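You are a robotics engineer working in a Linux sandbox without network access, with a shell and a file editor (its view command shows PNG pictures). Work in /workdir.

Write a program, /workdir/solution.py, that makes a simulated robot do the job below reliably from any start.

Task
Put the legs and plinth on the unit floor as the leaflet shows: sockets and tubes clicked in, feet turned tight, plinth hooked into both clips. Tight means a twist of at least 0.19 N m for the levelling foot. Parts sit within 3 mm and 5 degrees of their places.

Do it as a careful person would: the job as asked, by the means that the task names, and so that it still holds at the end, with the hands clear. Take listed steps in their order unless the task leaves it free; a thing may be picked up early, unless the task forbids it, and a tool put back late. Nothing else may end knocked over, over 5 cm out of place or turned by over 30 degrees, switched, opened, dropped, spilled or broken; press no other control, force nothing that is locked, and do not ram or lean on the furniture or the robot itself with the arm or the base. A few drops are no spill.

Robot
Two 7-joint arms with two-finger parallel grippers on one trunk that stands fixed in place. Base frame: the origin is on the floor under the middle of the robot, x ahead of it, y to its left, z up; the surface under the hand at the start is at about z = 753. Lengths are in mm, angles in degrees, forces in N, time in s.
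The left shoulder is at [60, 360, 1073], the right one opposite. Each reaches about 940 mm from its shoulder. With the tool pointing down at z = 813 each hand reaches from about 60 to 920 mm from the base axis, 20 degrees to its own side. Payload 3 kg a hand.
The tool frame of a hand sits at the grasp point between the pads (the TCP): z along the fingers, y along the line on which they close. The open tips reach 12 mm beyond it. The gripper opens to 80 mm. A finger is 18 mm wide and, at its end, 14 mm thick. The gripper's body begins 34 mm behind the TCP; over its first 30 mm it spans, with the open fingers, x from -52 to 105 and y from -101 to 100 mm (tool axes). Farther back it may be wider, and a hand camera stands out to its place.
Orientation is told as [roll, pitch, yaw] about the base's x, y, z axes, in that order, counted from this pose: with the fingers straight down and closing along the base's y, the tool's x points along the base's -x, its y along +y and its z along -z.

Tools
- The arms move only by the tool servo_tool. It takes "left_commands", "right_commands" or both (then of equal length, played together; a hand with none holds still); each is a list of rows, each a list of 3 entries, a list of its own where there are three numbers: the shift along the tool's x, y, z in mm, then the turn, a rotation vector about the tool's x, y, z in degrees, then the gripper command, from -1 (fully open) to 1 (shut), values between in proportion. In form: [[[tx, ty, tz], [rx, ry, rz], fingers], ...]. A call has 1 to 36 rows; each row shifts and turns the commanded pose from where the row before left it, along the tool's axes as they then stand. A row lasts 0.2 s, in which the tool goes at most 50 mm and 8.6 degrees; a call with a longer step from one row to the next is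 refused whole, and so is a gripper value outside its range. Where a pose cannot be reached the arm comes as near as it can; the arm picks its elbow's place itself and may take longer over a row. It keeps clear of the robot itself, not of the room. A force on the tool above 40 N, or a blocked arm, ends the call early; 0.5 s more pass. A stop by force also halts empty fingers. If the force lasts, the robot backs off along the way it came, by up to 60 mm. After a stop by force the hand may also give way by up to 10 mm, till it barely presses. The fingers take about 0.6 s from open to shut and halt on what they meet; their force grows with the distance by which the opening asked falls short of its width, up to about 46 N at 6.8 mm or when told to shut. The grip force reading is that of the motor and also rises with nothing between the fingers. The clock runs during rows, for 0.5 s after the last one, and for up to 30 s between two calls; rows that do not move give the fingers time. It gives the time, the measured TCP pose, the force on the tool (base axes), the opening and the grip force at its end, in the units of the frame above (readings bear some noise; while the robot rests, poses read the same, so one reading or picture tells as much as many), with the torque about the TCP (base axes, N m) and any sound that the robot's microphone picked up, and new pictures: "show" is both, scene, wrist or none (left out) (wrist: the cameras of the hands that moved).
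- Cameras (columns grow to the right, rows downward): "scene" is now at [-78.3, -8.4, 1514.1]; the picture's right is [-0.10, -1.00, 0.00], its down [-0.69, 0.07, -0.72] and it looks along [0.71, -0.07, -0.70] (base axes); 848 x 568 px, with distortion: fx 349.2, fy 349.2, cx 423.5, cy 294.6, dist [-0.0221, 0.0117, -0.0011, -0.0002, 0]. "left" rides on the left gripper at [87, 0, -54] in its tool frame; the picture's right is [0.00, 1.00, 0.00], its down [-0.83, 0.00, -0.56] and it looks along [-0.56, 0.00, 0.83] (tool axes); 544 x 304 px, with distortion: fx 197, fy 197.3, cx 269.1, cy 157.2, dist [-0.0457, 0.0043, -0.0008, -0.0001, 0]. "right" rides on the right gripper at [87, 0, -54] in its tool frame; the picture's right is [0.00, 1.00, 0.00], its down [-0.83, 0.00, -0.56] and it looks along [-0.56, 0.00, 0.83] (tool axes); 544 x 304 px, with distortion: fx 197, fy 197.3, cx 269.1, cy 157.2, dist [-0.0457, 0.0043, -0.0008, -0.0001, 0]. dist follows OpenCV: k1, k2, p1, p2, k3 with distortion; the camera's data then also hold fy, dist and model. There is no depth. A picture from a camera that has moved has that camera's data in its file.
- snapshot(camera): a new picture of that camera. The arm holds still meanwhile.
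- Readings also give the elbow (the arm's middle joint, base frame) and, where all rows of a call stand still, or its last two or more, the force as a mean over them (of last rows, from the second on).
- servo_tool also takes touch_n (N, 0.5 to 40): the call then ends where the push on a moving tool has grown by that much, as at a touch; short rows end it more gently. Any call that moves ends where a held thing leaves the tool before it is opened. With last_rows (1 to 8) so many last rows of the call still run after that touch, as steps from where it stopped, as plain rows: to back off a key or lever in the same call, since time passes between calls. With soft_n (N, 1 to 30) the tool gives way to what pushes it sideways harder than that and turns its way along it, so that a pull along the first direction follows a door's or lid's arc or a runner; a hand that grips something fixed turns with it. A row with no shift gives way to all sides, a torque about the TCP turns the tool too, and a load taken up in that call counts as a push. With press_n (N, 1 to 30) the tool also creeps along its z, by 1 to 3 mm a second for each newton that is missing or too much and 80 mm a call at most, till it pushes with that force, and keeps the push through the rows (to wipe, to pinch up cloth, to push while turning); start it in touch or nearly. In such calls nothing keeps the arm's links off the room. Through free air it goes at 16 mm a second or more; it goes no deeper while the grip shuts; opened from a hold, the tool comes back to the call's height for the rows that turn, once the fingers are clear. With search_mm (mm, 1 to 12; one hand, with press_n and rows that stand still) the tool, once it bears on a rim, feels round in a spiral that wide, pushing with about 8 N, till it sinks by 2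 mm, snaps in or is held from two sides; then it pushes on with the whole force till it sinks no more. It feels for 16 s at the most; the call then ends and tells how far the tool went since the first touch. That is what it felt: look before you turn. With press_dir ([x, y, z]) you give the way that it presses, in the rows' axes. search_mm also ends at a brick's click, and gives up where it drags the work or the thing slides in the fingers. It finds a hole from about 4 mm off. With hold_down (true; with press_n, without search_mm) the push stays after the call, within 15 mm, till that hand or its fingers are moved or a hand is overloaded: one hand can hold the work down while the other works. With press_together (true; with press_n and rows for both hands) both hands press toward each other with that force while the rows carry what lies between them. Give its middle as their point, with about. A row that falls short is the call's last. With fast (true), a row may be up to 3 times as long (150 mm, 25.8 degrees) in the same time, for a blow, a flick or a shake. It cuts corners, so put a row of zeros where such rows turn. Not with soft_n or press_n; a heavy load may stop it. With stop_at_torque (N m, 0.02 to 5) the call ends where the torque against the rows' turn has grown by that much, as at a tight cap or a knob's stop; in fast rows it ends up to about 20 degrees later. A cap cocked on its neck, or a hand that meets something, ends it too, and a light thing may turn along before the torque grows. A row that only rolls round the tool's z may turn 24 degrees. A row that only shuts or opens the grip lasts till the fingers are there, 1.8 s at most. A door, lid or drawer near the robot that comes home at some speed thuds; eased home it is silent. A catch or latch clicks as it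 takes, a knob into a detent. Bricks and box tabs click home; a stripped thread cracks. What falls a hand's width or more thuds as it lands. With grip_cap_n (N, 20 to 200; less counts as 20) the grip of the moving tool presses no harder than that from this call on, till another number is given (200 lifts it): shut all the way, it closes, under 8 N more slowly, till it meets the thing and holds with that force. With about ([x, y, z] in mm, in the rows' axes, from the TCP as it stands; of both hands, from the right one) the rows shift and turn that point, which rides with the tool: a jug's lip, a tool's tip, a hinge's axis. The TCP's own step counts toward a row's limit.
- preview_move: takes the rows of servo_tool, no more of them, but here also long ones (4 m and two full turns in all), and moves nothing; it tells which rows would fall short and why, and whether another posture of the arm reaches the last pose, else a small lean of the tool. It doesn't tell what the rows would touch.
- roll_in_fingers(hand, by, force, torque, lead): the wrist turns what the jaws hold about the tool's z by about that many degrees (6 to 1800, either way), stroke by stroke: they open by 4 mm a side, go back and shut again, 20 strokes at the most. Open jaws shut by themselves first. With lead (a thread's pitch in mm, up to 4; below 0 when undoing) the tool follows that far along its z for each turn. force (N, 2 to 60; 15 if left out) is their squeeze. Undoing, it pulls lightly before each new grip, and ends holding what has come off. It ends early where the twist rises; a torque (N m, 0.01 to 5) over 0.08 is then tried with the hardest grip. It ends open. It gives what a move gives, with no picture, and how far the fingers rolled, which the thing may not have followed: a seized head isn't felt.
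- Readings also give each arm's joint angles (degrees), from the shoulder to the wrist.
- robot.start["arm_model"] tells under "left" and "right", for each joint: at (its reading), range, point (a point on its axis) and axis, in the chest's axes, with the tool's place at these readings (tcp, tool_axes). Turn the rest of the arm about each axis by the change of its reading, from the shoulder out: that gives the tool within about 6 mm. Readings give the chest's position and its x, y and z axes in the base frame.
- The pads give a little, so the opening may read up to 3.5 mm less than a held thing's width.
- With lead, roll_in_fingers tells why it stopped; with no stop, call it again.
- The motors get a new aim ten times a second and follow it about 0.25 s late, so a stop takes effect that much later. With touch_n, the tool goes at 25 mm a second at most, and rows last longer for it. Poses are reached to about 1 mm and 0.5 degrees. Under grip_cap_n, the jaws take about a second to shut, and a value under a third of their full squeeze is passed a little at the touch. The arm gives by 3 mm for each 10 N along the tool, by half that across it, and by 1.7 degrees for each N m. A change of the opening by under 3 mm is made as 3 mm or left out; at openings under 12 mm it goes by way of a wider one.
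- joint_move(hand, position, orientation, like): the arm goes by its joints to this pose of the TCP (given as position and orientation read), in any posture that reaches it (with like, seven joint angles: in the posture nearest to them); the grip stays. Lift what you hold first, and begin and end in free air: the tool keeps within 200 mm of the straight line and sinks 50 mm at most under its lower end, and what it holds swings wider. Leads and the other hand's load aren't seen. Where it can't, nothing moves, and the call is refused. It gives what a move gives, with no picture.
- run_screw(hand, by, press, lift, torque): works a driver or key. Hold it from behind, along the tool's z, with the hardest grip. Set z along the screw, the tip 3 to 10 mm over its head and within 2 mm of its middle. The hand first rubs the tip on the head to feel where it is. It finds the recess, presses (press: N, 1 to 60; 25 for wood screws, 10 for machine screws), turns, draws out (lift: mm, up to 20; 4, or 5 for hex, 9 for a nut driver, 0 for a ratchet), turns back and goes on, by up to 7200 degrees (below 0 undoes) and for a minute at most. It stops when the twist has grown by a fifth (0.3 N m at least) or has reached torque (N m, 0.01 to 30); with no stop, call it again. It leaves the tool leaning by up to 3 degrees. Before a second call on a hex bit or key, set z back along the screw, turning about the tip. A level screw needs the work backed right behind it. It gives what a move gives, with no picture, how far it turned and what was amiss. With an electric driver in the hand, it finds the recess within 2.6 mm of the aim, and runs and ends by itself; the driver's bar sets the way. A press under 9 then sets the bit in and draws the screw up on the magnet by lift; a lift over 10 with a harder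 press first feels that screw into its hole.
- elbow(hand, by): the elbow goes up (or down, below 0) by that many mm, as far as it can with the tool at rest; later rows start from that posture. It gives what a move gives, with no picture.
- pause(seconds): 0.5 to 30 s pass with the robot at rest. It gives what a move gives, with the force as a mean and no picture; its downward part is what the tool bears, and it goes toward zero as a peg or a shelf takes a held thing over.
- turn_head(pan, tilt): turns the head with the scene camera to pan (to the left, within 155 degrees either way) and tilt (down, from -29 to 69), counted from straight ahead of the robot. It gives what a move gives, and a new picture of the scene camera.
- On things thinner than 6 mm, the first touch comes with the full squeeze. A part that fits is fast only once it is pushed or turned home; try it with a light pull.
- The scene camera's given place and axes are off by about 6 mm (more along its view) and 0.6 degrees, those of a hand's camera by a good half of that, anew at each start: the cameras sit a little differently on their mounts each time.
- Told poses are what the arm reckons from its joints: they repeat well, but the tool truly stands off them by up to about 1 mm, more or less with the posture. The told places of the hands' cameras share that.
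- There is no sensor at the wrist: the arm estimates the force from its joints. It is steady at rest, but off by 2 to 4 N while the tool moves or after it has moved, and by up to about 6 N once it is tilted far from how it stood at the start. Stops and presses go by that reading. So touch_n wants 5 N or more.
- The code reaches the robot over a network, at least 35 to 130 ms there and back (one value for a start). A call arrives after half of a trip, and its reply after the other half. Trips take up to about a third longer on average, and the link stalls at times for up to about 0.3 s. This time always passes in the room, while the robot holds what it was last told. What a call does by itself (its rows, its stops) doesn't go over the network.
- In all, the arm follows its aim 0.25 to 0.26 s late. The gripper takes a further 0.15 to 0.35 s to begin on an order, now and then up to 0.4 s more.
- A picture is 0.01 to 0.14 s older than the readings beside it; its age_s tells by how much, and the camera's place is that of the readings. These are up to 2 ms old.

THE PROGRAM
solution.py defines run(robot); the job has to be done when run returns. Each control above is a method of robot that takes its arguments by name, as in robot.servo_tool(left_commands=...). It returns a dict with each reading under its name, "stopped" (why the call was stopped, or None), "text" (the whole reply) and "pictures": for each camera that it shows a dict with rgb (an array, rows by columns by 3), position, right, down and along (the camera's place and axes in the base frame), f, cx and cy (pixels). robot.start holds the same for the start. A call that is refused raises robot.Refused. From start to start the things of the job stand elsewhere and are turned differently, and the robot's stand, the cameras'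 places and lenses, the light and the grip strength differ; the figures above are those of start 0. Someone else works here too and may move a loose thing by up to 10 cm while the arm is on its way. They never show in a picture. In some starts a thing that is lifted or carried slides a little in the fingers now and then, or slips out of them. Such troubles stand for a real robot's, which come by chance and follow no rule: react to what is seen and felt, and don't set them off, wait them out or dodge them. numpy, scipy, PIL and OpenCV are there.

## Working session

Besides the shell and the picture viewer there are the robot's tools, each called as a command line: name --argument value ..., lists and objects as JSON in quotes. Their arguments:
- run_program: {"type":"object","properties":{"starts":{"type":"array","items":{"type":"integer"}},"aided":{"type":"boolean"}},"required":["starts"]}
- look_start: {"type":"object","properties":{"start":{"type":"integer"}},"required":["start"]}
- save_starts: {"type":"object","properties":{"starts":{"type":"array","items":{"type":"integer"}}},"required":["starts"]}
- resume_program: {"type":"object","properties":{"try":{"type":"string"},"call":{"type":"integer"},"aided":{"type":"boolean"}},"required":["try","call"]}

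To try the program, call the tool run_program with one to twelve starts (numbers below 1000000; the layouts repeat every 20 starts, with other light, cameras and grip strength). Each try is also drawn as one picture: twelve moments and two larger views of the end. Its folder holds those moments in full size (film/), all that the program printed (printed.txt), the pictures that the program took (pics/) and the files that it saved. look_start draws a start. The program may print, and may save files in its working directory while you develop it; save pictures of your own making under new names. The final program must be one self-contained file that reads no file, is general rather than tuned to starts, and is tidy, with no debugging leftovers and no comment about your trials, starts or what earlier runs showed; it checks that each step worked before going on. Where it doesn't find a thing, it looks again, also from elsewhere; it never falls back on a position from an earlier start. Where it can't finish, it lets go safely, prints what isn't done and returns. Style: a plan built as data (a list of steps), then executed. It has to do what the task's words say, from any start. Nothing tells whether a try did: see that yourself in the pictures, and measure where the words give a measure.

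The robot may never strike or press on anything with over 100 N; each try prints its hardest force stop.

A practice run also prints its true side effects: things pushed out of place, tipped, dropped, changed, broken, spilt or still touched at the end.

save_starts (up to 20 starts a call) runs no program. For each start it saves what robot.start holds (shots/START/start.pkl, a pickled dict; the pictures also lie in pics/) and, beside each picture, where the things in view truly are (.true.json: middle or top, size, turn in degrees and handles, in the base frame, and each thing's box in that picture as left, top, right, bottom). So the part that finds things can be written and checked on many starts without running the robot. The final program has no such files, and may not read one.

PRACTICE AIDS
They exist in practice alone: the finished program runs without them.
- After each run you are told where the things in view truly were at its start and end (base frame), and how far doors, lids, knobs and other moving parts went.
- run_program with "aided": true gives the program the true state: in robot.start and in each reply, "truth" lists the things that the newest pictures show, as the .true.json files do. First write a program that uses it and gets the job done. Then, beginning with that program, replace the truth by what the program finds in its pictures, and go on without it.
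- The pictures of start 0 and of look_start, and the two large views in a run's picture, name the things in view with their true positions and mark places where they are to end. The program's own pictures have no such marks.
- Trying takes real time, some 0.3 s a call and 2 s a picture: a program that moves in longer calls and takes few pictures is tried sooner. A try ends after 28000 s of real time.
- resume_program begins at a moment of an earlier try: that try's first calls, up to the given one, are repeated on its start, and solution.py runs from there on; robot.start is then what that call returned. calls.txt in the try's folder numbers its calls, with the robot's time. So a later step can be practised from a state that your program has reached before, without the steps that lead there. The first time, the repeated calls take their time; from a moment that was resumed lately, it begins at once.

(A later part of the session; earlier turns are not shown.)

View /workdir/pics/m1.png

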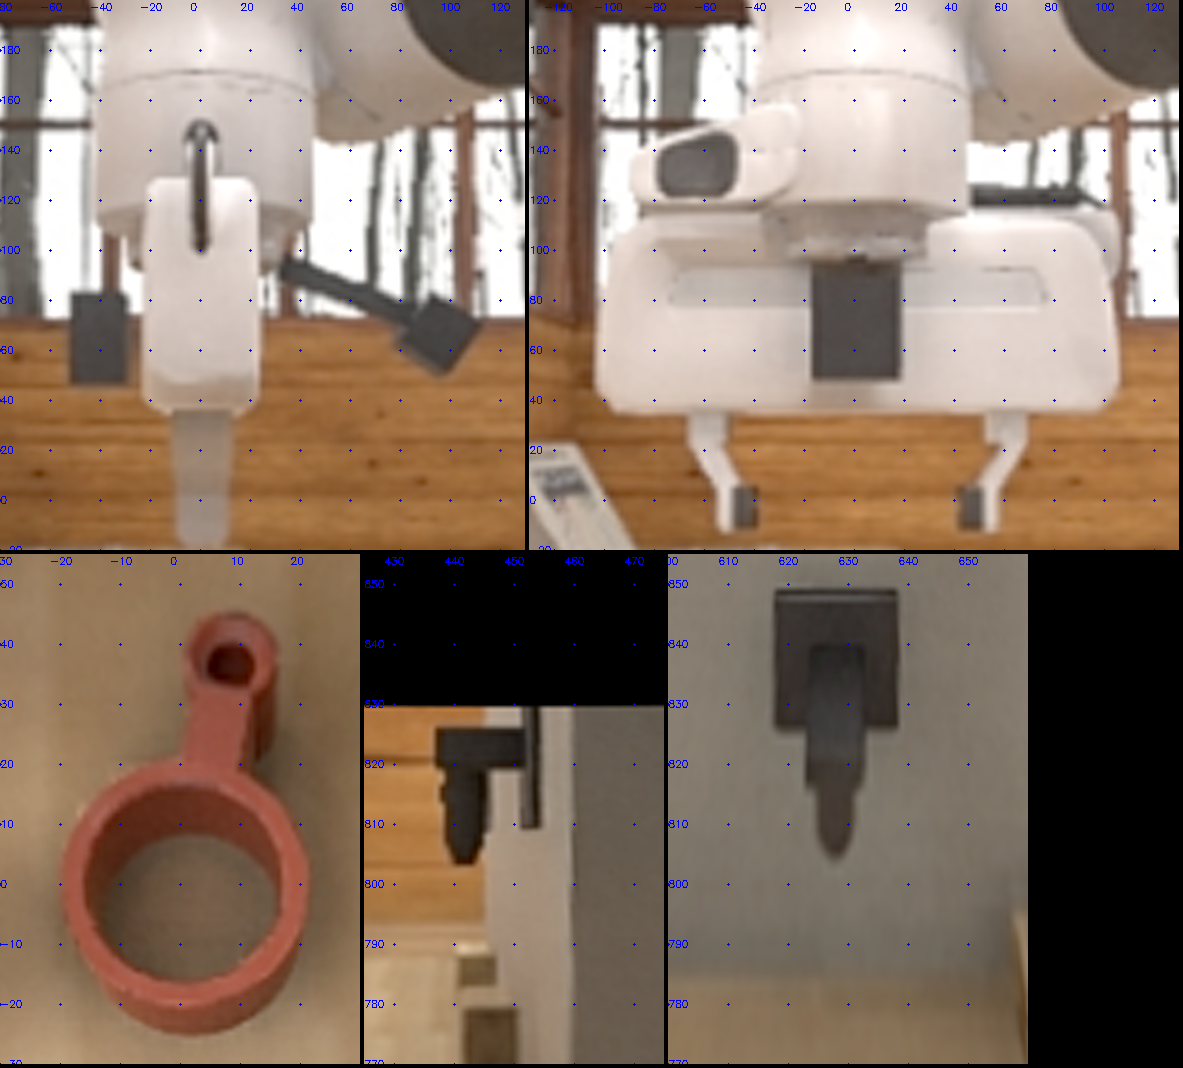

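```bash
cd /workdir; ls; ls dev src runs; cat src/10_geometry.py; cat src/30_arm.py
```

```text
dev
pics
runs
shots
solution.py
src
start0
dev:
aided.py
base.py
cal.py
e1.py
e2.py
e3.py
e4.py
e5.py
mont.py
t.py
trace.py
vis.py

runs:
002_start1
003_start0
004_start0
005_start0
006_start0
007_start0
008_start0
009_start0
010_start0
011_start2

src:
10_geometry.py
30_arm.py
import itertools
from dataclasses import dataclass, field

import cv2
import numpy as np
from scipy.ndimage import map_coordinates
from scipy.optimize import least_squares
from scipy.spatial.transform import Rotation

# ------------------------------------------------------------------ geometry

X, Y, Z = np.eye(3)
FINGERS_DOWN = np.diag([-1.0, 1.0, -1.0])


def unit(v):
    return v / np.linalg.norm(v, axis=-1, keepdims=True)


def turn(axis, degrees):
    return Rotation.from_rotvec(np.asarray(axis, float) * degrees, degrees=True).as_matrix()


def frame(origin=(0, 0, 0), axes=np.eye(3)):
    pose = np.eye(4)
    pose[:3, :3], pose[:3, 3] = axes, origin
    return pose


def shifted(pose, shift):
    return frame(pose[:3, 3] + shift, pose[:3, :3])


def spun(pose, degrees):
    return pose @ frame(axes=turn(Z, degrees))


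def carry(pose, points):
    return np.asarray(points, float) @ pose[:3, :3].T + pose[:3, 3]


def axes_along(z, x_hint):
    z = unit(z)
    x = unit(x_hint - z * (x_hint @ z))
    return np.column_stack([x, np.cross(z, x), z])


def heading(v):
    return float(np.degrees(np.arctan2(v[1], v[0])))


def wrap(degrees):
    return (degrees + 180) % 360 - 180


def angle_between(a, b):
    return float(np.degrees(np.arccos(np.clip(unit(a) @ unit(b), -1, 1))))


def circle(radius, z, count=24, centre=(0, 0)):
    a = np.linspace(0, 2 * np.pi, count, endpoint=False)
    return np.column_stack([centre[0] + radius * np.cos(a), centre[1] + radius * np.sin(a),
                            np.full(count, float(z))])


def box_points(low, high, step):
    """Points on the faces of a box."""
    ticks = [np.linspace(a, b, int(np.ceil(abs(b - a) / step)) + 1) for a, b in zip(low, high)]
    points = np.array(list(itertools.product(*ticks)))
    return points[(np.isclose(points, low) | np.isclose(points, high)).any(axis=1)]


@dataclass
class Prism:
    """An obstacle that stands on the bench: a rectangle with rounded corners and a flat top."""
    centre: np.ndarray
    top: float
    radius: float = 0.0
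    half: tuple = (0.0, 0.0)
    yaw: float = 0.0

    def distance(self, points):
        local = (points[:, :2] - self.centre[:2]) @ turn(Z, self.yaw)[:2, :2]
        out = np.abs(local) - self.half
        side = np.linalg.norm(np.maximum(out, 0), axis=1) + np.minimum(out.max(axis=1), 0) - self.radius
        above = points[:, 2] - self.top
        return np.hypot(np.maximum(side, 0), np.maximum(above, 0)) + np.minimum(np.maximum(side, above), 0)


def clearance(points, obstacles):
    return min(float(o.distance(points).min()) for o in obstacles)


# ------------------------------------------------------------------ the arms

TIP = 12.0                  # the fingertips reach so far beyond the TCP
ROW_MM, ROW_DEGREES, ROLL_DEGREES, MAX_ROWS = 45.0, 8.0, 23.0, 36
HAND_BODY = np.vstack([box_points((-20, -102, -110), (20, 102, -34), 17),     # housing
                       box_points((-52, -16, -83), (-29, 16, -47), 16),       # box on its back
                       box_points((80, -16, -80), (111, 16, -50), 16),        # camera
                       box_points((33, -5, -92), (80, 5, -68), 16),           # its stalk
                       circle(46, -110), circle(88, -120)])                   # flange and handle


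def finger_points(opening):
    pad = box_points((-9, 0, -6), (9, 14, TIP), 6)
    root = box_points((-11, 10, -34), (11, 28, -16), 9)
    one = np.vstack([pad, root]) + (0, opening / 2, 0)
    return np.vstack([one, one * (1, -1, 1)])


class Trouble(Exception):
    """A step did not go as planned."""


class Slipped(Trouble):
    """The held part has left the fingers."""


class Arm:
    def __init__(self, cell, name):
        self.cell, self.robot, self.name = cell, cell.robot, name
        self.side = 1 if name == "left" else -1
        start = self.robot.start
        model = start["arm_model"][name]
        point, axis = np.array(model["point"]), np.array(model["axis"])
        self.shoulder = np.array(start["chest position"]) + point[0] @ np.array(start["chest axes"])
        self.span = np.linalg.norm(point[3] - point[1]) + np.linalg.norm(point[5] - point[3])
        to_tcp = np.array(model["tcp"]) - point[5]
        self.hand_length = abs(to_tcp @ axis[6])
        self.wrist_offset = np.linalg.norm(np.cross(to_tcp, axis[6]))
        self.twist_range = np.sort(-self.side * np.array(model["range"][6]))
        self.asked_opening = start[name + "_opening"]
        self.load = None            # points of the held part, in the tool's frame

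    def read(self, what):
        return np.array(self.cell.reading[f"{self.name}_{what}"], float)

    @property
    def pose(self):
        angles = Rotation.from_euler("xyz", self.read("orientation"), degrees=True)
        return frame(self.read("position"), angles.as_matrix() @ FINGERS_DOWN)

    # -- what the arm can reach

    def wrist(self, pose):
        flange = pose[:3, 3] - self.hand_length * pose[:3, 2]
        return flange + self.wrist_offset * axes_along(pose[:3, 2], self.shoulder - flange)[:, 0]

    def spare_reach(self, pose):
        return float(self.span - np.linalg.norm(self.wrist(pose) - self.shoulder))

    def twist(self, pose):
        """The last joint's angle: how far the tool is turned about its z from camera-toward-shoulder."""
        toward = (self.shoulder - pose[:3, 3]) @ pose[:3, :3]
        middle = self.twist_range.mean()
        return middle + wrap(-heading(toward) - middle)

    def spare_twist(self, pose):
        twist = self.twist(pose)
        return min(twist - self.twist_range[0], self.twist_range[1] - twist)

    def posed(self, position, direction=-Z, twist=0.0):
        position = np.asarray(position, float)
        return spun(frame(position, axes_along(direction, self.shoulder - position)), twist)

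    def points(self, pose, opening=None):
        """The hand, its wrist and what it holds, as points in the base frame."""
        opening = float(self.read("opening")) if opening is None else opening
        own = [HAND_BODY, finger_points(opening)] + ([] if self.load is None else [self.load])
        return np.vstack([carry(pose, np.vstack(own)), self.wrist(pose) + circle(55, -68, 8)])

    # -- moving

    def send(self, steps, **options):
        """Plays steps of (shift, turn) with the grip as it is asked now."""
        fingers = float(np.clip(1 - self.asked_opening / 40, -1, 1))
        rows = [[[float(v) for v in shift], [float(v) for v in rotation], fingers] for shift, rotation in steps]
        reply = self.cell.note(self.robot.servo_tool(**{self.name + "_commands": rows}, **options))
        trace(self, len(rows), options, reply)
        if self.load is not None and self.read("opening") < 2:
            self.load = None
            raise Slipped(f"the part has slipped out of the {self.name} hand")
        return reply

    def rest(self, rows=1, **options):
        return self.send([((0, 0, 0), (0, 0, 0))] * rows, **options)

    def set_opening(self, opening):
        if opening != self.asked_opening:
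            self.asked_opening = opening
            self.rest()

    def steps_through(self, poses, row_mm=ROW_MM):
        here, steps = self.pose, []
        for goal in poses:
            shift = goal[:3, 3] - here[:3, 3]
            rotation = Rotation.from_matrix(here[:3, :3].T @ goal[:3, :3]).as_rotvec(degrees=True)
            count = int(np.ceil(max(np.linalg.norm(shift) / row_mm, np.linalg.norm(rotation) / ROW_DEGREES, 0.1)))
            axes = here[:3, :3]
            for _ in range(count):
                steps.append((shift @ axes / count, rotation / count))
                axes = axes @ turn(rotation, 1 / count)
            here = goal
        return steps

    def glide(self, *poses, row_mm=ROW_MM):
        """Straight lines through free air."""
        steps = self.steps_through(poses, row_mm) + [((0, 0, 0), (0, 0, 0))]
        for first in range(0, len(steps), MAX_ROWS):
            stopped = self.send(steps[first:first + MAX_ROWS])["stopped"]
            if stopped:
                raise Trouble(f"the {self.name} arm was stopped on its way: {stopped}")

    def settle(self, goal, tolerance=0.7):
        for _ in range(3):
            off = np.linalg.inv(goal) @ self.pose
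            if (np.linalg.norm(off[:3, 3]) < tolerance
                    and Rotation.from_matrix(off[:3, :3]).magnitude() < np.radians(tolerance)):
                return
            self.glide(goal)

    def crossing(self, start, goal, height):
        """Poses from over start to over goal; the last joint turns the way that it has room for."""
        first, last = self.twist(start), self.twist(goal)
        count = 1 + int(max(np.linalg.norm((goal - start)[:2, 3]) / 42,
                            Rotation.from_matrix(start[:3, :3].T @ goal[:3, :3]).magnitude() / np.radians(7),
                            abs(last - first) / 7))
        poses = []
        for s in np.linspace(0, 1, count + 1):
            mix = (1 - s) * start + s * goal
            pose = self.posed((*mix[:2, 3], height), mix[:3, 2], (1 - s) * first + s * last)
            lacking = max(0.0, 2 - self.spare_reach(pose))
            poses.append(shifted(pose, 1.1 * lacking * unit((self.shoulder - pose[:3, 3]) * (1, 1, 0))))
        return poses

    def travel(self, goal, obstacles, margin=12.0):
        """Up, across and down to the goal, as low as the obstacles allow."""
        start = self.pose
        low = max(start[2, 3], goal[2, 3])
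        for height in np.arange(low, low + 300, 10):
            poses = self.crossing(start, goal, height)
            if clearance(np.vstack([self.points(p) for p in poses]), obstacles) >= margin:
                rise = poses[:1] if height > start[2, 3] + 1 else []
                return self.glide(*rise, *poses[1:], *([goal] if height > goal[2, 3] + 1 else []))
        raise Trouble(f"no free way for the {self.name} arm")

    def press(self, force, rows=3, **options):
        """Pushes straight down, however the hand leans."""
        down = [float(v) for v in -Z @ self.pose[:3, :3]]
        return self.rest(rows, press_n=force, press_dir=down, **options)
```

```bash
cd /workdir; cat dev/trace.py dev/aided.py; cat dev/vis.py dev/cal.py dev/mont.py
```

```text
import pickle, time
def say(*a):
    with open('log.txt','a') as f: print(*a,file=f)
def trace(arm, n, options, l):
    h=arm.name
    extra = [x[:110] for x in l["text"].split('\n') if not x.startswith(('left_','right_','chest','head','time','pictures')) and 'joints allow' not in x]
    o={k:v for k,v in options.items() if k!='press_dir'}
    say(f"  {l['time']} {h[0]}{n} {o or ''} p={l[h+'_position']} o={l[h+'_orientation']} F={l[h+'_contact_force']} Mz={l[h+'_moment'][2]} op={l[h+'_opening']} q4={l[h+'_joint angles'][3]} q7={l[h+'_joint angles'][6]} {extra or ''}".replace(', ',','))
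class Cell:
    def __init__(s, robot):
        s.robot=robot; s.reading=robot.start
        s.arms={n:Arm(s,n) for n in ('left','right')}
        s.obs={'bench':Prism(np.zeros(2),758,0,(5000,5000)),
               'cl':Prism(np.array([710,105.]),772,0,(12,25)),'cr':Prism(np.array([710,-225.]),772,0,(12,25)),
               'board':Prism(np.array([725,-459.5]),856,0,(149,8)),
               'h1':Prism(np.array([627,-443.]),832,0,(10,9)),'h2':Prism(np.array([823,-443.]),832,0,(10,9)),
               'leaf':Prism(np.array([1100,-60.]),1010,0,(125,250))}
        for i in range(4):
            x=600+85*i
            s.obs[f's{i}']=Prism(np.array([x,202.]),784,29); s.obs[f'f{i}']=Prism(np.array([x,292.]),796,28); s.obs[f't{i}']=Prism(np.array([x,-300.]),822,19)
    def note(s,r):
        s.reading=r; return r
    def o(s,*skip): return [v for k,v in s.obs.items() if k not in skip]
    def snap(s,arm,name):
        r=s.robot.snapshot(camera=arm.name)
        pickle.dump(dict(pic=r['pictures'][arm.name],reading=s.reading|dict(pictures=None),truth=r.get('truth')),open(name+'.pkl','wb'))
        return r.get('truth',[])
    def truth(s,arm,name,kind,near):
        T=[t for t in s.snap(arm,name) if kind in t['name']]
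        t=min(T,key=lambda t:np.linalg.norm(np.array(t['centre'][:2])-near[:2])) if T else None
        say('TRUE',name,t and (t['centre'],t['yaw'],t['tilt']),'tcp',arm.pose[:3,3]); return t
    def use(s,name):
        a=s.arms[name]; o=s.arms['right' if name=='left' else 'left']
        park=o.posed((420,o.side*600,1020))
        if np.linalg.norm(o.pose[:3,3]-park[:3,3])>30: o.travel(park,s.o())
        return a
def leaning(arm,p,lean,twist=0,az=None):
    p=np.array(p,float); az=heading(p-arm.shoulder) if az is None else az
    return frame(p,turn(Z,az)@turn(Y,-lean)@FINGERS_DOWN@turn(Z,twist))
def pick(c,arm,key,G,opening,load,up,kind):
    say('PICK',key)
    arm.set_opening(opening)
    arm.travel(shifted(G,(0,0,up)),c.o())
    arm.settle(shifted(G,(0,0,up)))
    t=c.truth(arm,key+'_pre',kind,G[:3,3])
    arm.glide(G); arm.set_opening(0); arm.load=carry(np.linalg.inv(G),load); c.obs.pop(key,None)
    arm.glide(shifted(G,(0,0,up+8))); c.truth(arm,key+'_up',kind,G[:3,3])
def run(robot):
    c=Cell(robot)
    H={'NL':(620,38),'NR':(620,-158),'FL':(792,38),'FR':(792,-158)}
    try: job(c,H)
    except Trouble as e:
        say('TROUBLE',e); print('TROUBLE',e)
        for a in c.arms.values(): c.snap(a,'trouble_'+a.name)
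def job(c,H):
    for i,h,hand,lean in ((0,'FR','right',10),(1,'NR','left',10),(2,'NL','left',10),(3,'FL','left',15)):
        a=c.use(hand); x=600+85*i
        pick(c,a,f's{i}',leaning(a,(x,202,783.5),lean),56,circle(29,746,12,(x,202)),28,'socket')
        G=leaning(a,(*H[h],783.5),lean)
        a.travel(shifted(G,(0,0,26)),c.o()); c.truth(a,f's{i}_over','socket',G[:3,3]); a.glide(shifted(G,(0,0,15))); a.settle(shifted(G,(0,0,15)))
        r=a.press(30,search_mm=4)
        if 'snap' not in str(r.get('heard')): a.press(30,5)
        a.load=None; a.set_opening(56); a.glide(shifted(G,(0,0,32))); c.obs[h]=Prism(np.array(H[h],float),784,29); c.truth(a,f's{i}_done','socket',G[:3,3])
    for i,h,lean in ((0,'FL',18),(1,'NL',0),(2,'FR',10),(3,'NR',10)):
        a=c.use('right'); x=600+85*i
        pick(c,a,f't{i}',leaning(a,(x,-300,809),lean),50,circle(19,748,12,(x,-300)),38,'tube')
        G=leaning(a,(*H[h],825),lean)
        a.travel(shifted(G,(0,0,34)),c.o()); c.truth(a,f't{i}_over','tube',G[:3,3]); a.glide(shifted(G,(0,0,23))); a.settle(shifted(G,(0,0,23)))
        r=a.press(30,search_mm=4)
        if 'snap' not in str(r.get('heard')): a.press(30,5)
        a.load=None; a.set_opening(50); a.glide(shifted(G,(0,0,42))); c.obs[h]=Prism(np.array(H[h],float),838,21); c.truth(a,f't{i}_done','tube',G[:3,3])
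    def clip_pose(t):
        R=turn(Z,t['yaw']+90); return frame(np.array([*t['centre'][:2],758])-12.6*R[:,0],R)
    for h,lean in (('FR',0),('FL',18)):
        a=c.use('right'); a.travel(a.posed((700,-370,920)),c.o())
        t=c.truth(a,'clip'+h,'clip',np.array([560,-380.])); P=clip_pose(t)
        G=frame(P[:3,3]+(-18.5,0,15.5),turn(X,-15)@turn(Z,-90)@FINGERS_DOWN)
        pick(c,a,'c'+h,G,24,carry(P,np.vstack([circle(21,0),circle(8,0,8,(38,0))])),32,'clip')
        Q=frame((700,-60,758)); G2=Q@np.linalg.inv(P)@G
        a.travel(shifted(G2,(0,0,25)),c.o()); a.glide(shifted(G2,(0,0,0.5)),row_mm=15); a.load=None; a.set_opening(24); a.glide(shifted(G2,(0,0,35)))
        P=clip_pose(c.truth(a,'clipb'+h,'clip',Q[:3,3]))
        G=leaning(a,P[:3,3]+(0,0,14+lean/7),lean,az=15)
        pick(c,a,'cc'+h,G,56,carry(P,np.vstack([circle(21,0),circle(8,0,8,(38,0))])),32,'clip')
        G2=frame((*H[h],838))@np.linalg.inv(P)@G
        a.travel(shifted(G2,(0,0,14)),c.o()); c.truth(a,'clipover'+h,'clip',G2[:3,3]); a.glide(shifted(G2,(0,0,3))); a.settle(shifted(G2,(0,0,3)))
        a.press(10,search_mm=4)
        a.load=None; a.set_opening(56); a.glide(shifted(G2,(0,0,14))); c.truth(a,'clipdone'+h,'clip',G2[:3,3])
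    for i,h,hand,lean in ((0,'FR','right',22),(3,'FL','left',0),(2,'NL','left',0),(1,'NR','left',0)):
        a=c.use(hand); x=600+85*i
        lo=a.twist_range[0]+12
        pick(c,a,f'f{i}',leaning(a,(x,292,793),lean),72,np.vstack([circle(10,743,12,(x,292)),circle(28,784,12,(x,292))]),30,'foot')
        G=leaning(a,(*H[h],888),lean)
        a.travel(shifted(G,(0,0,14)),c.o()); c.truth(a,f'f{i}_over','foot',G[:3,3]); a.glide(shifted(G,(0,0,3))); a.settle(shifted(G,(0,0,3)))
        a.press(8,search_mm=4)
        a.load=None; a.set_opening(72); c.truth(a,f'f{i}_in','foot',G[:3,3])
        z=a.pose[2,3]
        a.glide(leaning(a,(*H[h],z),0))
        def roll(deg,step=ROLL_DEGREES,**kw):
            n=int(np.ceil(abs(deg)/step)); return a.send([((0,0,0),(0,0,deg/n))]*n,**kw)
        done=0
        while done<1390:
            d=min(280,1390-done)
            roll(lo-a.twist(a.pose)); a.settle(a.posed((*H[h],871-done/120),twist=lo)); a.set_opening(0)
            roll(d,press_n=12); done+=d
            if done<1390: a.set_opening(72)
        c.truth(a,f'f{i}_a','foot',G[:3,3]); c.truth(a,f'f{i}_a','tube',G[:3,3])
        a.set_opening(72); roll(-150); a.set_opening(0); a.press(25,5)
        roll(3,press_n=25)
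        for k in range(3):
            r=roll(40,2,press_n=25,stop_at_torque=0.3)
            c.truth(a,f'f{i}_b','foot',G[:3,3]); c.truth(a,f'f{i}_b','tube',G[:3,3]); c.truth(a,f'f{i}_b','clip',G[:3,3])
            if r['stopped']: break
        a.set_opening(72); a.glide(shifted(a.pose,(0,0,32))); c.obs[h]=Prism(np.array(H[h],float),862,28)
    a=c.use('right')
    P=frame((725,-459.5,758)); G=frame((655,-459.5,848),turn(Y,-30)@FINGERS_DOWN)
    pts=np.vstack([box_points((-149,-8,0),(149,8,98),25),box_points((-104,8,45),(-92,25,72),12),box_points((92,8,45),(104,25,72),12)])
    c.obs.pop('h1'); c.obs.pop('h2'); c.obs.pop('board')
    a.travel(shifted(G,(0,0,90)),c.o())
    pick(c,a,'board',G,40,carry(P,pts),30,'board')
    G2=frame((851,-60,758),turn(Z,90))@np.linalg.inv(P)@G
    say('spare',a.spare_reach(G2),a.twist(G2))
    a.travel(shifted(G2,(0,0,75)),c.o('leaf')); a.glide(shifted(G2,(0,0,18))); a.settle(shifted(G2,(0,0,18))); c.truth(a,'b_over','board',G2[:3,3])
    a.send(a.steps_through([shifted(G2,(0,0,-3))],4),touch_n=6); c.truth(a,'b_in','board',G2[:3,3])
    a.press(12,4); c.truth(a,'b_in2','board',G2[:3,3])
    a.load=None; a.set_opening(40); a.glide(shifted(G2,(0,0,50))); c.truth(a,'b_done','board',G2[:3,3])
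import numpy as np, cv2, pickle, json
class Cam:
    def __init__(s, pic):
        s.rgb=pic['rgb']; s.p=np.array(pic['position'],float)
        R=np.array([pic['right'],pic['down'],pic['along']],float).T
        u,_,vt=np.linalg.svd(R); s.R=u@vt
        s.K=np.array([[pic['f'],0,pic['cx']],[0,pic.get('fy',pic['f']),pic['cy']],[0,0,1.]])
        s.d=np.array(pic.get('dist',[0]*5),float)
    def project(s,P):
        P=np.asarray(P,float); q=(P-s.p)@s.R
        z=np.maximum(q[...,2],1e-6); x=q[...,0]/z;y=q[...,1]/z
        r2=x*x+y*y;k1,k2,p1,p2,k3=s.d
        g=1+k1*r2+k2*r2*r2+k3*r2**3
        u=x*g+2*p1*x*y+p2*(r2+2*x*x); v=y*g+p1*(r2+2*y*y)+2*p2*x*y
        return np.stack([u*s.K[0,0]+s.K[0,2],v*s.K[1,1]+s.K[1,2]],-1)
    def ray(s,uv):
        uv=np.asarray(uv,float); n=cv2.undistortPointsIter(uv.reshape(-1,1,2),s.K,s.d,None,None,(3,30,1e-9)).reshape(-1,2)
        d=np.c_[n,np.ones(len(n))]@s.R.T
        return (d/np.linalg.norm(d,axis=1,keepdims=True)).reshape(uv.shape[:-1]+(3,))
    def plane(s,uv,z):
        d=s.ray(uv); return s.p+d*((z-s.p[2])/d[...,2:3])
    def ortho(s,x0,x1,y0,y1,z,k=2):
        xs=np.arange(x1,x0,-1/k); ys=np.arange(y1,y0,-1/k)
        X,Y=np.meshgrid(xs,ys,indexing='ij')
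        uv=s.project(np.stack([X,Y,np.full_like(X,z)],-1)).astype(np.float32)
        return cv2.remap(s.rgb,uv[...,0],uv[...,1],cv2.INTER_CUBIC)
def load(f):
    d=pickle.load(open(f,'rb')); return Cam(d['pic'])
def loadpng(f):
    d=json.load(open(f.replace('.png','.json'))); d['rgb']=cv2.imread(f)[...,::-1].copy(); return Cam(d)
def save(name,im): cv2.imwrite('/workdir/pics/'+name+'.png',im[...,::-1] if im.ndim==3 else im)
def sheet(c,o,u,v,ur,vr,k=3,step=10,gamma=0.7):
    """view on plane o+u*a+v*b with ticks"""
    a=np.arange(ur[0],ur[1],1/k); b=np.arange(vr[1],vr[0],-1/k); Bm,A=np.meshgrid(b,a,indexing='ij')
    uv=c.project(np.array(o,float)+A[...,None]*np.array(u,float)+Bm[...,None]*np.array(v,float)).astype(np.float32)
    im=cv2.remap(c.rgb,uv[...,0],uv[...,1],cv2.INTER_CUBIC); im=(255*(im/255.)**gamma).astype(np.uint8)
    for x in range(int(np.ceil(ur[0]/step))*step,int(ur[1]),step):
        for y in range(int(np.ceil(vr[0]/step))*step,int(vr[1]),step): cv2.circle(im,(int((x-ur[0])*k),int((vr[1]-y)*k)),1,(0,0,255),-1)
        cv2.putText(im,str(x),(int((x-ur[0])*k)-10,10),0,0.33,(0,0,255))
    for y in range(int(np.ceil(vr[0]/step))*step,int(vr[1]),step): cv2.putText(im,str(y),(0,int((vr[1]-y)*k)+3),0,0.33,(0,0,255))
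    return im
def hcat(ims):
    h=max(i.shape[0] for i in ims); return np.hstack([np.pad(i,((0,h-i.shape[0]),(0,4),(0,0))) for i in ims])
def vcat(ims):
    w=max(i.shape[1] for i in ims); return np.vstack([np.pad(i,((0,4),(0,w-i.shape[1]),(0,0))) for i in ims])
from vis import *
from scipy.optimize import least_squares
from scipy.spatial.transform import Rotation as Rot
from scipy.ndimage import map_coordinates
import copy,sys
def hole(c,xy,z=758,r=7.5):
    g=c.rgb.astype(np.float32).mean(2)
    xy=np.array(xy,float)
    uv=c.project([*xy,z])
    if not(8<uv[0]<535 and 8<uv[1]<296): return None
    o=c.ortho(xy[0]-25,xy[0]+25,xy[1]-25,xy[1]+25,z,2).astype(np.float32).mean(2)
    m=(o<0.7*np.median(o)).astype(np.uint8)
    n,l,st,ce=cv2.connectedComponentsWithStats(m)
    ok=[i for i in range(1,n) if 450<st[i,4]<1000]
    if len(ok)!=1 or m.sum()>1100: return None
    xy=xy+25-ce[ok[0]][::-1]/2
    a=np.linspace(0,2*np.pi,48,endpoint=False); u=np.c_[np.cos(a),np.sin(a)]
    for it in range(3):
        rs=np.arange(r-4,r+4.01,0.1)
        P=xy+u[:,None]*rs[None,:,None]; uv=c.project(np.concatenate([P,np.full(P.shape[:2]+(1,),z)],-1))
        v=map_coordinates(g,[uv[...,1],uv[...,0]],order=3)
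        gr=np.gradient(v,axis=1); w=np.clip(gr-0.5*gr.max(1,keepdims=True),0,None)
        e=(w*rs).sum(1)/w.sum(1)
        E=xy+u*e[:,None]
        s=least_squares(lambda q:np.linalg.norm(E-q[:2],axis=1)-q[2],[*xy,r],loss='soft_l1',f_scale=0.15)
        xy=s.x[:2]
    return c.project([*xy,z]), s.x[2], np.std(s.fun)
def adj(c,q):
    c=copy.copy(c); c.p=c.p+c.R@q[:3]; c.R=c.R@Rot.from_rotvec(q[3:6],degrees=True).as_matrix()
    c.K=c.K.copy(); c.K[0,0]*=1+q[6]; c.K[1,1]*=1+q[6]; return c
H0=np.array([[620,38],[620,-158],[790,38],[790,-158.]])
def calib(cams,fs=1e-4):
    obs=[(c,j,h[0],h[1:]) for c in cams for j in range(4) for h in [hole(c,H0[j])] if h is not None]
    def res(x):
        H=np.c_[x[7:15].reshape(4,2),np.full(4,x[15])]
        r=[(adj(c,x[:7]).project(H[j])-uv)/0.3 for c,j,uv,_ in obs]
        return np.r_[np.concatenate(r),x[:3]/3,x[3:6]/0.5,x[6]/fs]
    s=least_squares(res,np.r_[np.zeros(7),H0.ravel(),758])
    cov=np.linalg.inv(s.jac.T@s.jac)
    np.set_printoptions(precision=2,suppress=True,linewidth=160)
    print(len(obs),'cam',s.x[:6],s.x[6]*100,'H',s.x[7:],'rms px',np.std(s.fun[:-7])*0.3); print('   sd',np.sqrt(np.diag(cov)), np.mean([o[3] for o in obs],0))
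    return s.x,s,obs
if __name__=='__main__':
  for h in ['right','left']:
    cams=[load(f'../runs/{sys.argv[1]}/cal_{h}{i}.pkl') for i in range(6)]
    x,s,obs=calib(cams); calib(cams,0.02)
    print([(cams.index(o[0]),o[1],(r*0.3).round(1).tolist()) for o,r in zip(obs,s.fun[:-7].reshape(-1,2))])
import sys, pickle, numpy as np
from PIL import Image, ImageDraw
def load(f):
    if f.endswith('.pkl'):
        d=pickle.load(open(f,'rb')); return Image.fromarray((d['pic'] if 'pic' in d else d)['rgb'])
    return Image.open(f).convert('RGB')
out,cols,scale,flip=sys.argv[1],int(sys.argv[2]),float(sys.argv[3]),int(sys.argv[4])
ims=[]
for f in sys.argv[5:]:
    im=load(f)
    if flip: im=im.rotate(180)
    im=im.resize((int(im.width*scale),int(im.height*scale)),Image.LANCZOS)
    ImageDraw.Draw(im).text((3,3),f.split('/')[-1],fill=(0,255,0))
    ims.append(im)
w=max(i.width for i in ims);h=max(i.height for i in ims)
W=Image.new('RGB',(w*cols,h*((len(ims)+cols-1)//cols)))
for i,im in enumerate(ims): W.paste(im,(w*(i%cols),h*(i//cols)))
W.save('/workdir/pics/'+out+'.png')
```

View /workdir/start0/pics/000_scene.png

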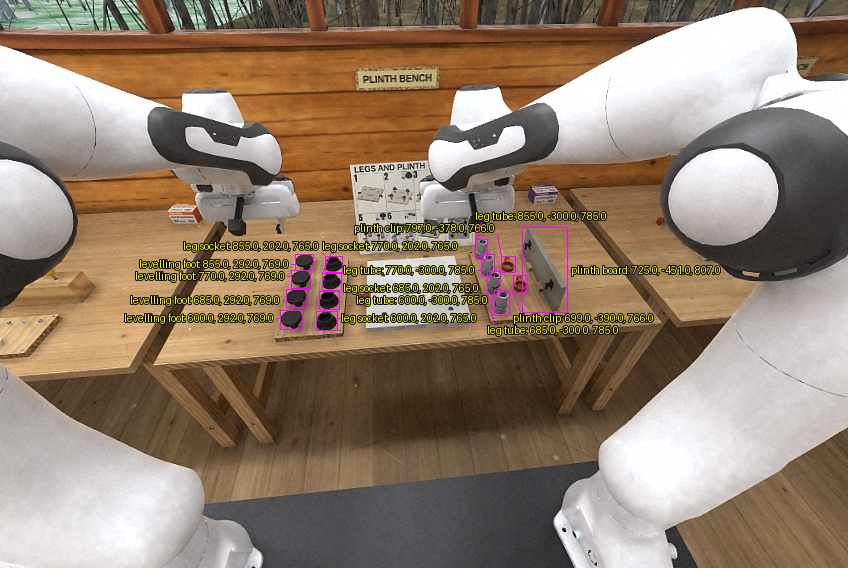

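run_program --starts '[0,1,3,4]' --aided true

```text
start 0: the program ran to its end; ended at 774 s after 439 calls; force stops 0; side effects: none; picture: runs/012_start0/film.png
truly, at the start (base frame, mm): plinth clip middle [699.0, -390.0, 766.0], turned -103.0 degrees; plinth clip middle [797.0, -378.0, 766.0], turned -102.0 degrees; plinth board middle [725.0, -451.0, 807.0], turned -180.0 degrees; leg socket middle [600.0, 202.0, 765.0], turned -90.0 degrees; leg tube middle [600.0, -300.0, 785.0], turned -90.0 degrees; levelling foot middle [600.0, 292.0, 769.0], turned -90.0 degrees; leg socket middle [685.0, 202.0, 765.0], turned -90.0 degrees; leg tube middle [685.0, -300.0, 785.0], turned -90.0 degrees; levelling foot middle [685.0, 292.0, 769.0], turned -90.0 degrees; leg socket middle [770.0, 202.0, 765.0], turned -90.0 degrees; leg tube middle [770.0, -300.0, 785.0], turned -90.0 degrees; levelling foot middle [770.0, 292.0, 769.0], turned -90.0 degrees; leg socket middle [855.0, 202.0, 765.0], turned -90.0 degrees; leg tube middle [855.0, -300.0, 785.0], turned -90.0 degrees; levelling foot middle [855.0, 292.0, 769.0], turned -90.0 degrees
truly, at the end (base frame, mm): plinth clip middle [800.0, -163.0, 810.0], turned -112.0 degrees; plinth clip middle [805.0, 38.0, 808.0], turned -88.0 degrees; plinth board middle [843.0, -59.0, 807.0], turned -90.0 degrees; leg socket middle [791.0, -158.0, 766.0], turned -140.0 degrees; leg tube middle [792.0, 38.0, 801.0], turned -68.0 degrees; levelling foot middle [788.0, -159.0, 836.0], turned -146.0 degrees; leg socket middle [620.0, -158.0, 765.0], turned -127.0 degrees; leg tube middle [620.0, 38.0, 801.0], turned -61.0 degrees; levelling foot middle [620.0, -158.0, 835.0], turned -135.0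 degrees; leg socket middle [620.0, 38.0, 765.0], turned -108.0 degrees; leg tube middle [789.0, -158.0, 803.0], turned -99.0 degrees; levelling foot middle [620.0, 38.0, 835.0], turned -100.0 degrees; leg socket middle [792.0, 38.0, 765.0], turned -102.0 degrees; leg tube middle [620.0, -158.0, 801.0], turned -83.0 degrees; levelling foot middle [793.0, 38.0, 835.0], turned -99.0 degrees; leaflet middle [1034.0, -88.0, 873.0], turned -88.0 degrees

start 1: the program ran to its end; ended at 16 s after 12 calls; force stops 0; side effects: none; picture: runs/012_start1/film.png
truly, at the start (base frame, mm): plinth clip middle [629.0, -373.0, 766.0], turned -119.0 degrees; plinth clip middle [736.0, -373.0, 766.0], turned -84.0 degrees; plinth board middle [725.0, -451.0, 807.0], turned -180.0 degrees; leg socket middle [600.0, 202.0, 765.0], turned -90.0 degrees; leg tube middle [600.0, -300.0, 785.0], turned -90.0 degrees; levelling foot middle [600.0, 292.0, 769.0], turned -90.0 degrees; leg socket middle [685.0, 202.0, 765.0], turned -90.0 degrees; leg tube middle [685.0, -300.0, 785.0], turned -90.0 degrees; levelling foot middle [685.0, 292.0, 769.0], turned -90.0 degrees; leg socket middle [770.0, 202.0, 765.0], turned -90.0 degrees; leg tube middle [770.0, -300.0, 785.0], turned -90.0 degrees; levelling foot middle [770.0, 292.0, 769.0], turned -90.0 degrees; leg socket middle [855.0, 202.0, 765.0], turned -90.0 degrees; leg tube middle [855.0, -300.0, 785.0], turned -90.0 degrees; levelling foot middle [855.0, 292.0, 769.0], turned -90.0 degrees
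truly, at the end (base frame, mm): plinth clip middle [629.0, -373.0, 766.0], turned -119.0 degrees; plinth clip middle [736.0, -373.0, 766.0], turned -84.0 degrees; plinth board middle [725.0, -451.0, 807.0], turned -180.0 degrees; leg socket middle [821.0, -146.0, 778.0], turned -125.0 degrees; leg tube middle [600.0, -300.0, 785.0], turned -90.0 degrees; levelling foot middle [600.0, 292.0, 769.0], turned -90.0 degrees; leg socket middle [685.0, 202.0, 765.0], turned -90.0 degrees; leg tube middle [685.0, -300.0, 785.0], turned -90.0 degrees; levelling foot middle [685.0, 292.0, 769.0], turned -90.0 degrees; leg socket middle [770.0, 202.0, 765.0], turned -90.0 degrees; leg tube middle [770.0, -300.0, 785.0], turned -90.0 degrees; levelling foot middle [770.0, 292.0, 769.0], turned -90.0 degrees; leg socket middle [855.0, 202.0, 765.0], turned -90.0 degrees; leg tube middle [855.0, -300.0, 785.0], turned -90.0 degrees; levelling foot middle [855.0, 292.0, 769.0], turned -90.0 degrees; leaflet middle [1044.0, -146.0, 873.0], turned -83.0 degrees
TROUBLE the part has slipped out of the right hand

start 3: the program ran to its end; ended at 237 s after 155 calls; force stops 1, the hardest at 40 N; side effects: none; picture: runs/012_start3/film.png
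truly, at the start (base frame, mm): plinth clip middle [618.0, -391.0, 766.0], turned -75.0 degrees; plinth clip middle [747.0, -364.0, 766.0], turned -78.0 degrees; plinth board middle [725.0, -451.0, 807.0], turned -180.0 degrees; leg socket middle [600.0, 202.0, 765.0], turned -90.0 degrees; leg tube middle [600.0, -300.0, 785.0], turned -90.0 degrees; levelling foot middle [600.0, 292.0, 769.0], turned -90.0 degrees; leg socket middle [685.0, 202.0, 765.0], turned -90.0 degrees; leg tube middle [685.0, -300.0, 785.0], turned -90.0 degrees; levelling foot middle [685.0, 292.0, 769.0], turned -90.0 degrees; leg socket middle [770.0, 202.0, 765.0], turned -90.0 degrees; leg tube middle [770.0, -300.0, 785.0], turned -90.0 degrees; levelling foot middle [770.0, 292.0, 769.0], turned -90.0 degrees; leg socket middle [855.0, 202.0, 765.0], turned -90.0 degrees; leg tube middle [855.0, -300.0, 785.0], turned -90.0 degrees; levelling foot middle [855.0, 292.0, 769.0], turned -90.0 degrees
truly, at the end (base frame, mm): plinth clip middle [711.0, -61.0, 766.0], turned -93.0 degrees; leg socket middle [792.0, -158.0, 765.0], turned -119.0 degrees; levelling foot middle [600.0, 292.0, 769.0], turned -90.0 degrees; leg socket middle [620.0, -158.0, 765.0], turned -118.0 degrees; leg tube middle [619.0, 38.0, 802.0], turned -60.0 degrees; levelling foot middle [685.0, 292.0, 769.0], turned -90.0 degrees; leg socket middle [620.0, 38.0, 765.0], turned -107.0 degrees; leg tube middle [792.0, -158.0, 801.0], turned -78.0 degrees; levelling foot middle [770.0, 292.0, 769.0], turned -90.0 degrees; leg socket middle [792.0, 38.0, 765.0], turned -101.0 degrees; leg tube middle [620.0, -158.0, 801.0], turned -74.0 degrees; levelling foot middle [855.0, 292.0, 769.0], turned -90.0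 degrees; leaflet middle [1051.0, -126.0, 873.0], turned -70.0 degrees
TROUBLE the right arm was stopped on its way: stopped in row 2 (right hand): the force on the tool passed its limit at 40 N (the readings are from after the stop); the commanded pose is now the measured one

start 4: the program ran to its end; ended at 251 s after 143 calls; force stops 1, the hardest at 40 N; side effects: lg clip0 is still touched; picture: runs/012_start4/film.png
truly, at the start (base frame, mm): plinth clip middle [628.0, -374.0, 766.0], turned -121.0 degrees; plinth clip middle [813.0, -381.0, 766.0], turned -104.0 degrees; plinth board middle [725.0, -451.0, 807.0], turned -180.0 degrees; leg socket middle [600.0, 202.0, 765.0], turned -90.0 degrees; leg tube middle [600.0, -300.0, 785.0], turned -90.0 degrees; levelling foot middle [600.0, 292.0, 769.0], turned -90.0 degrees; leg socket middle [685.0, 202.0, 765.0], turned -90.0 degrees; leg tube middle [685.0, -300.0, 785.0], turned -90.0 degrees; levelling foot middle [685.0, 292.0, 769.0], turned -90.0 degrees; leg socket middle [770.0, 202.0, 765.0], turned -90.0 degrees; leg tube middle [770.0, -300.0, 785.0], turned -90.0 degrees; levelling foot middle [770.0, 292.0, 769.0], turned -90.0 degrees; leg socket middle [855.0, 202.0, 765.0], turned -90.0 degrees; leg tube middle [855.0, -300.0, 785.0], turned -90.0 degrees; levelling foot middle [855.0, 292.0, 769.0], turned -90.0 degrees
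truly, at the end (base frame, mm): plinth clip middle [713.0, -62.0, 802.0], turned -95.0 degrees; plinth clip middle [813.0, -381.0, 766.0], turned -104.0 degrees; plinth board middle [725.0, -451.0, 807.0], turned -180.0 degrees; leg socket middle [792.0, -158.0, 765.0], turned -121.0 degrees; leg tube middle [792.0, 37.0, 802.0], turned -69.0 degrees; levelling foot middle [600.0, 292.0, 769.0], turned -90.0 degrees; leg socket middle [620.0, -158.0, 765.0], turned -118.0 degrees; leg tube middle [620.0, 39.0, 802.0], turned -59.0 degrees; levelling foot middle [685.0, 292.0, 769.0], turned -90.0 degrees; leg socket middle [620.0, 38.0, 766.0], turned -106.0 degrees; leg tube middle [792.0, -158.0, 801.0], turned -79.0 degrees; levelling foot middle [770.0, 292.0, 769.0], turned -90.0 degrees; leg socket middle [792.0, 38.0, 765.0], turned -101.0 degrees; leg tube middle [620.0, -158.0, 801.0], turned -73.0 degrees; levelling foot middle [855.0, 292.0, 769.0], turned -90.0 degrees; leaflet middle [1059.0, 19.0, 873.0], turned -79.0 degrees
TROUBLE the right arm was stopped on its way: stopped in row 13 (right hand): the force on the tool passed its limit at 40 N (the readings are from after the stop); the commanded pose is now the measured one
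```

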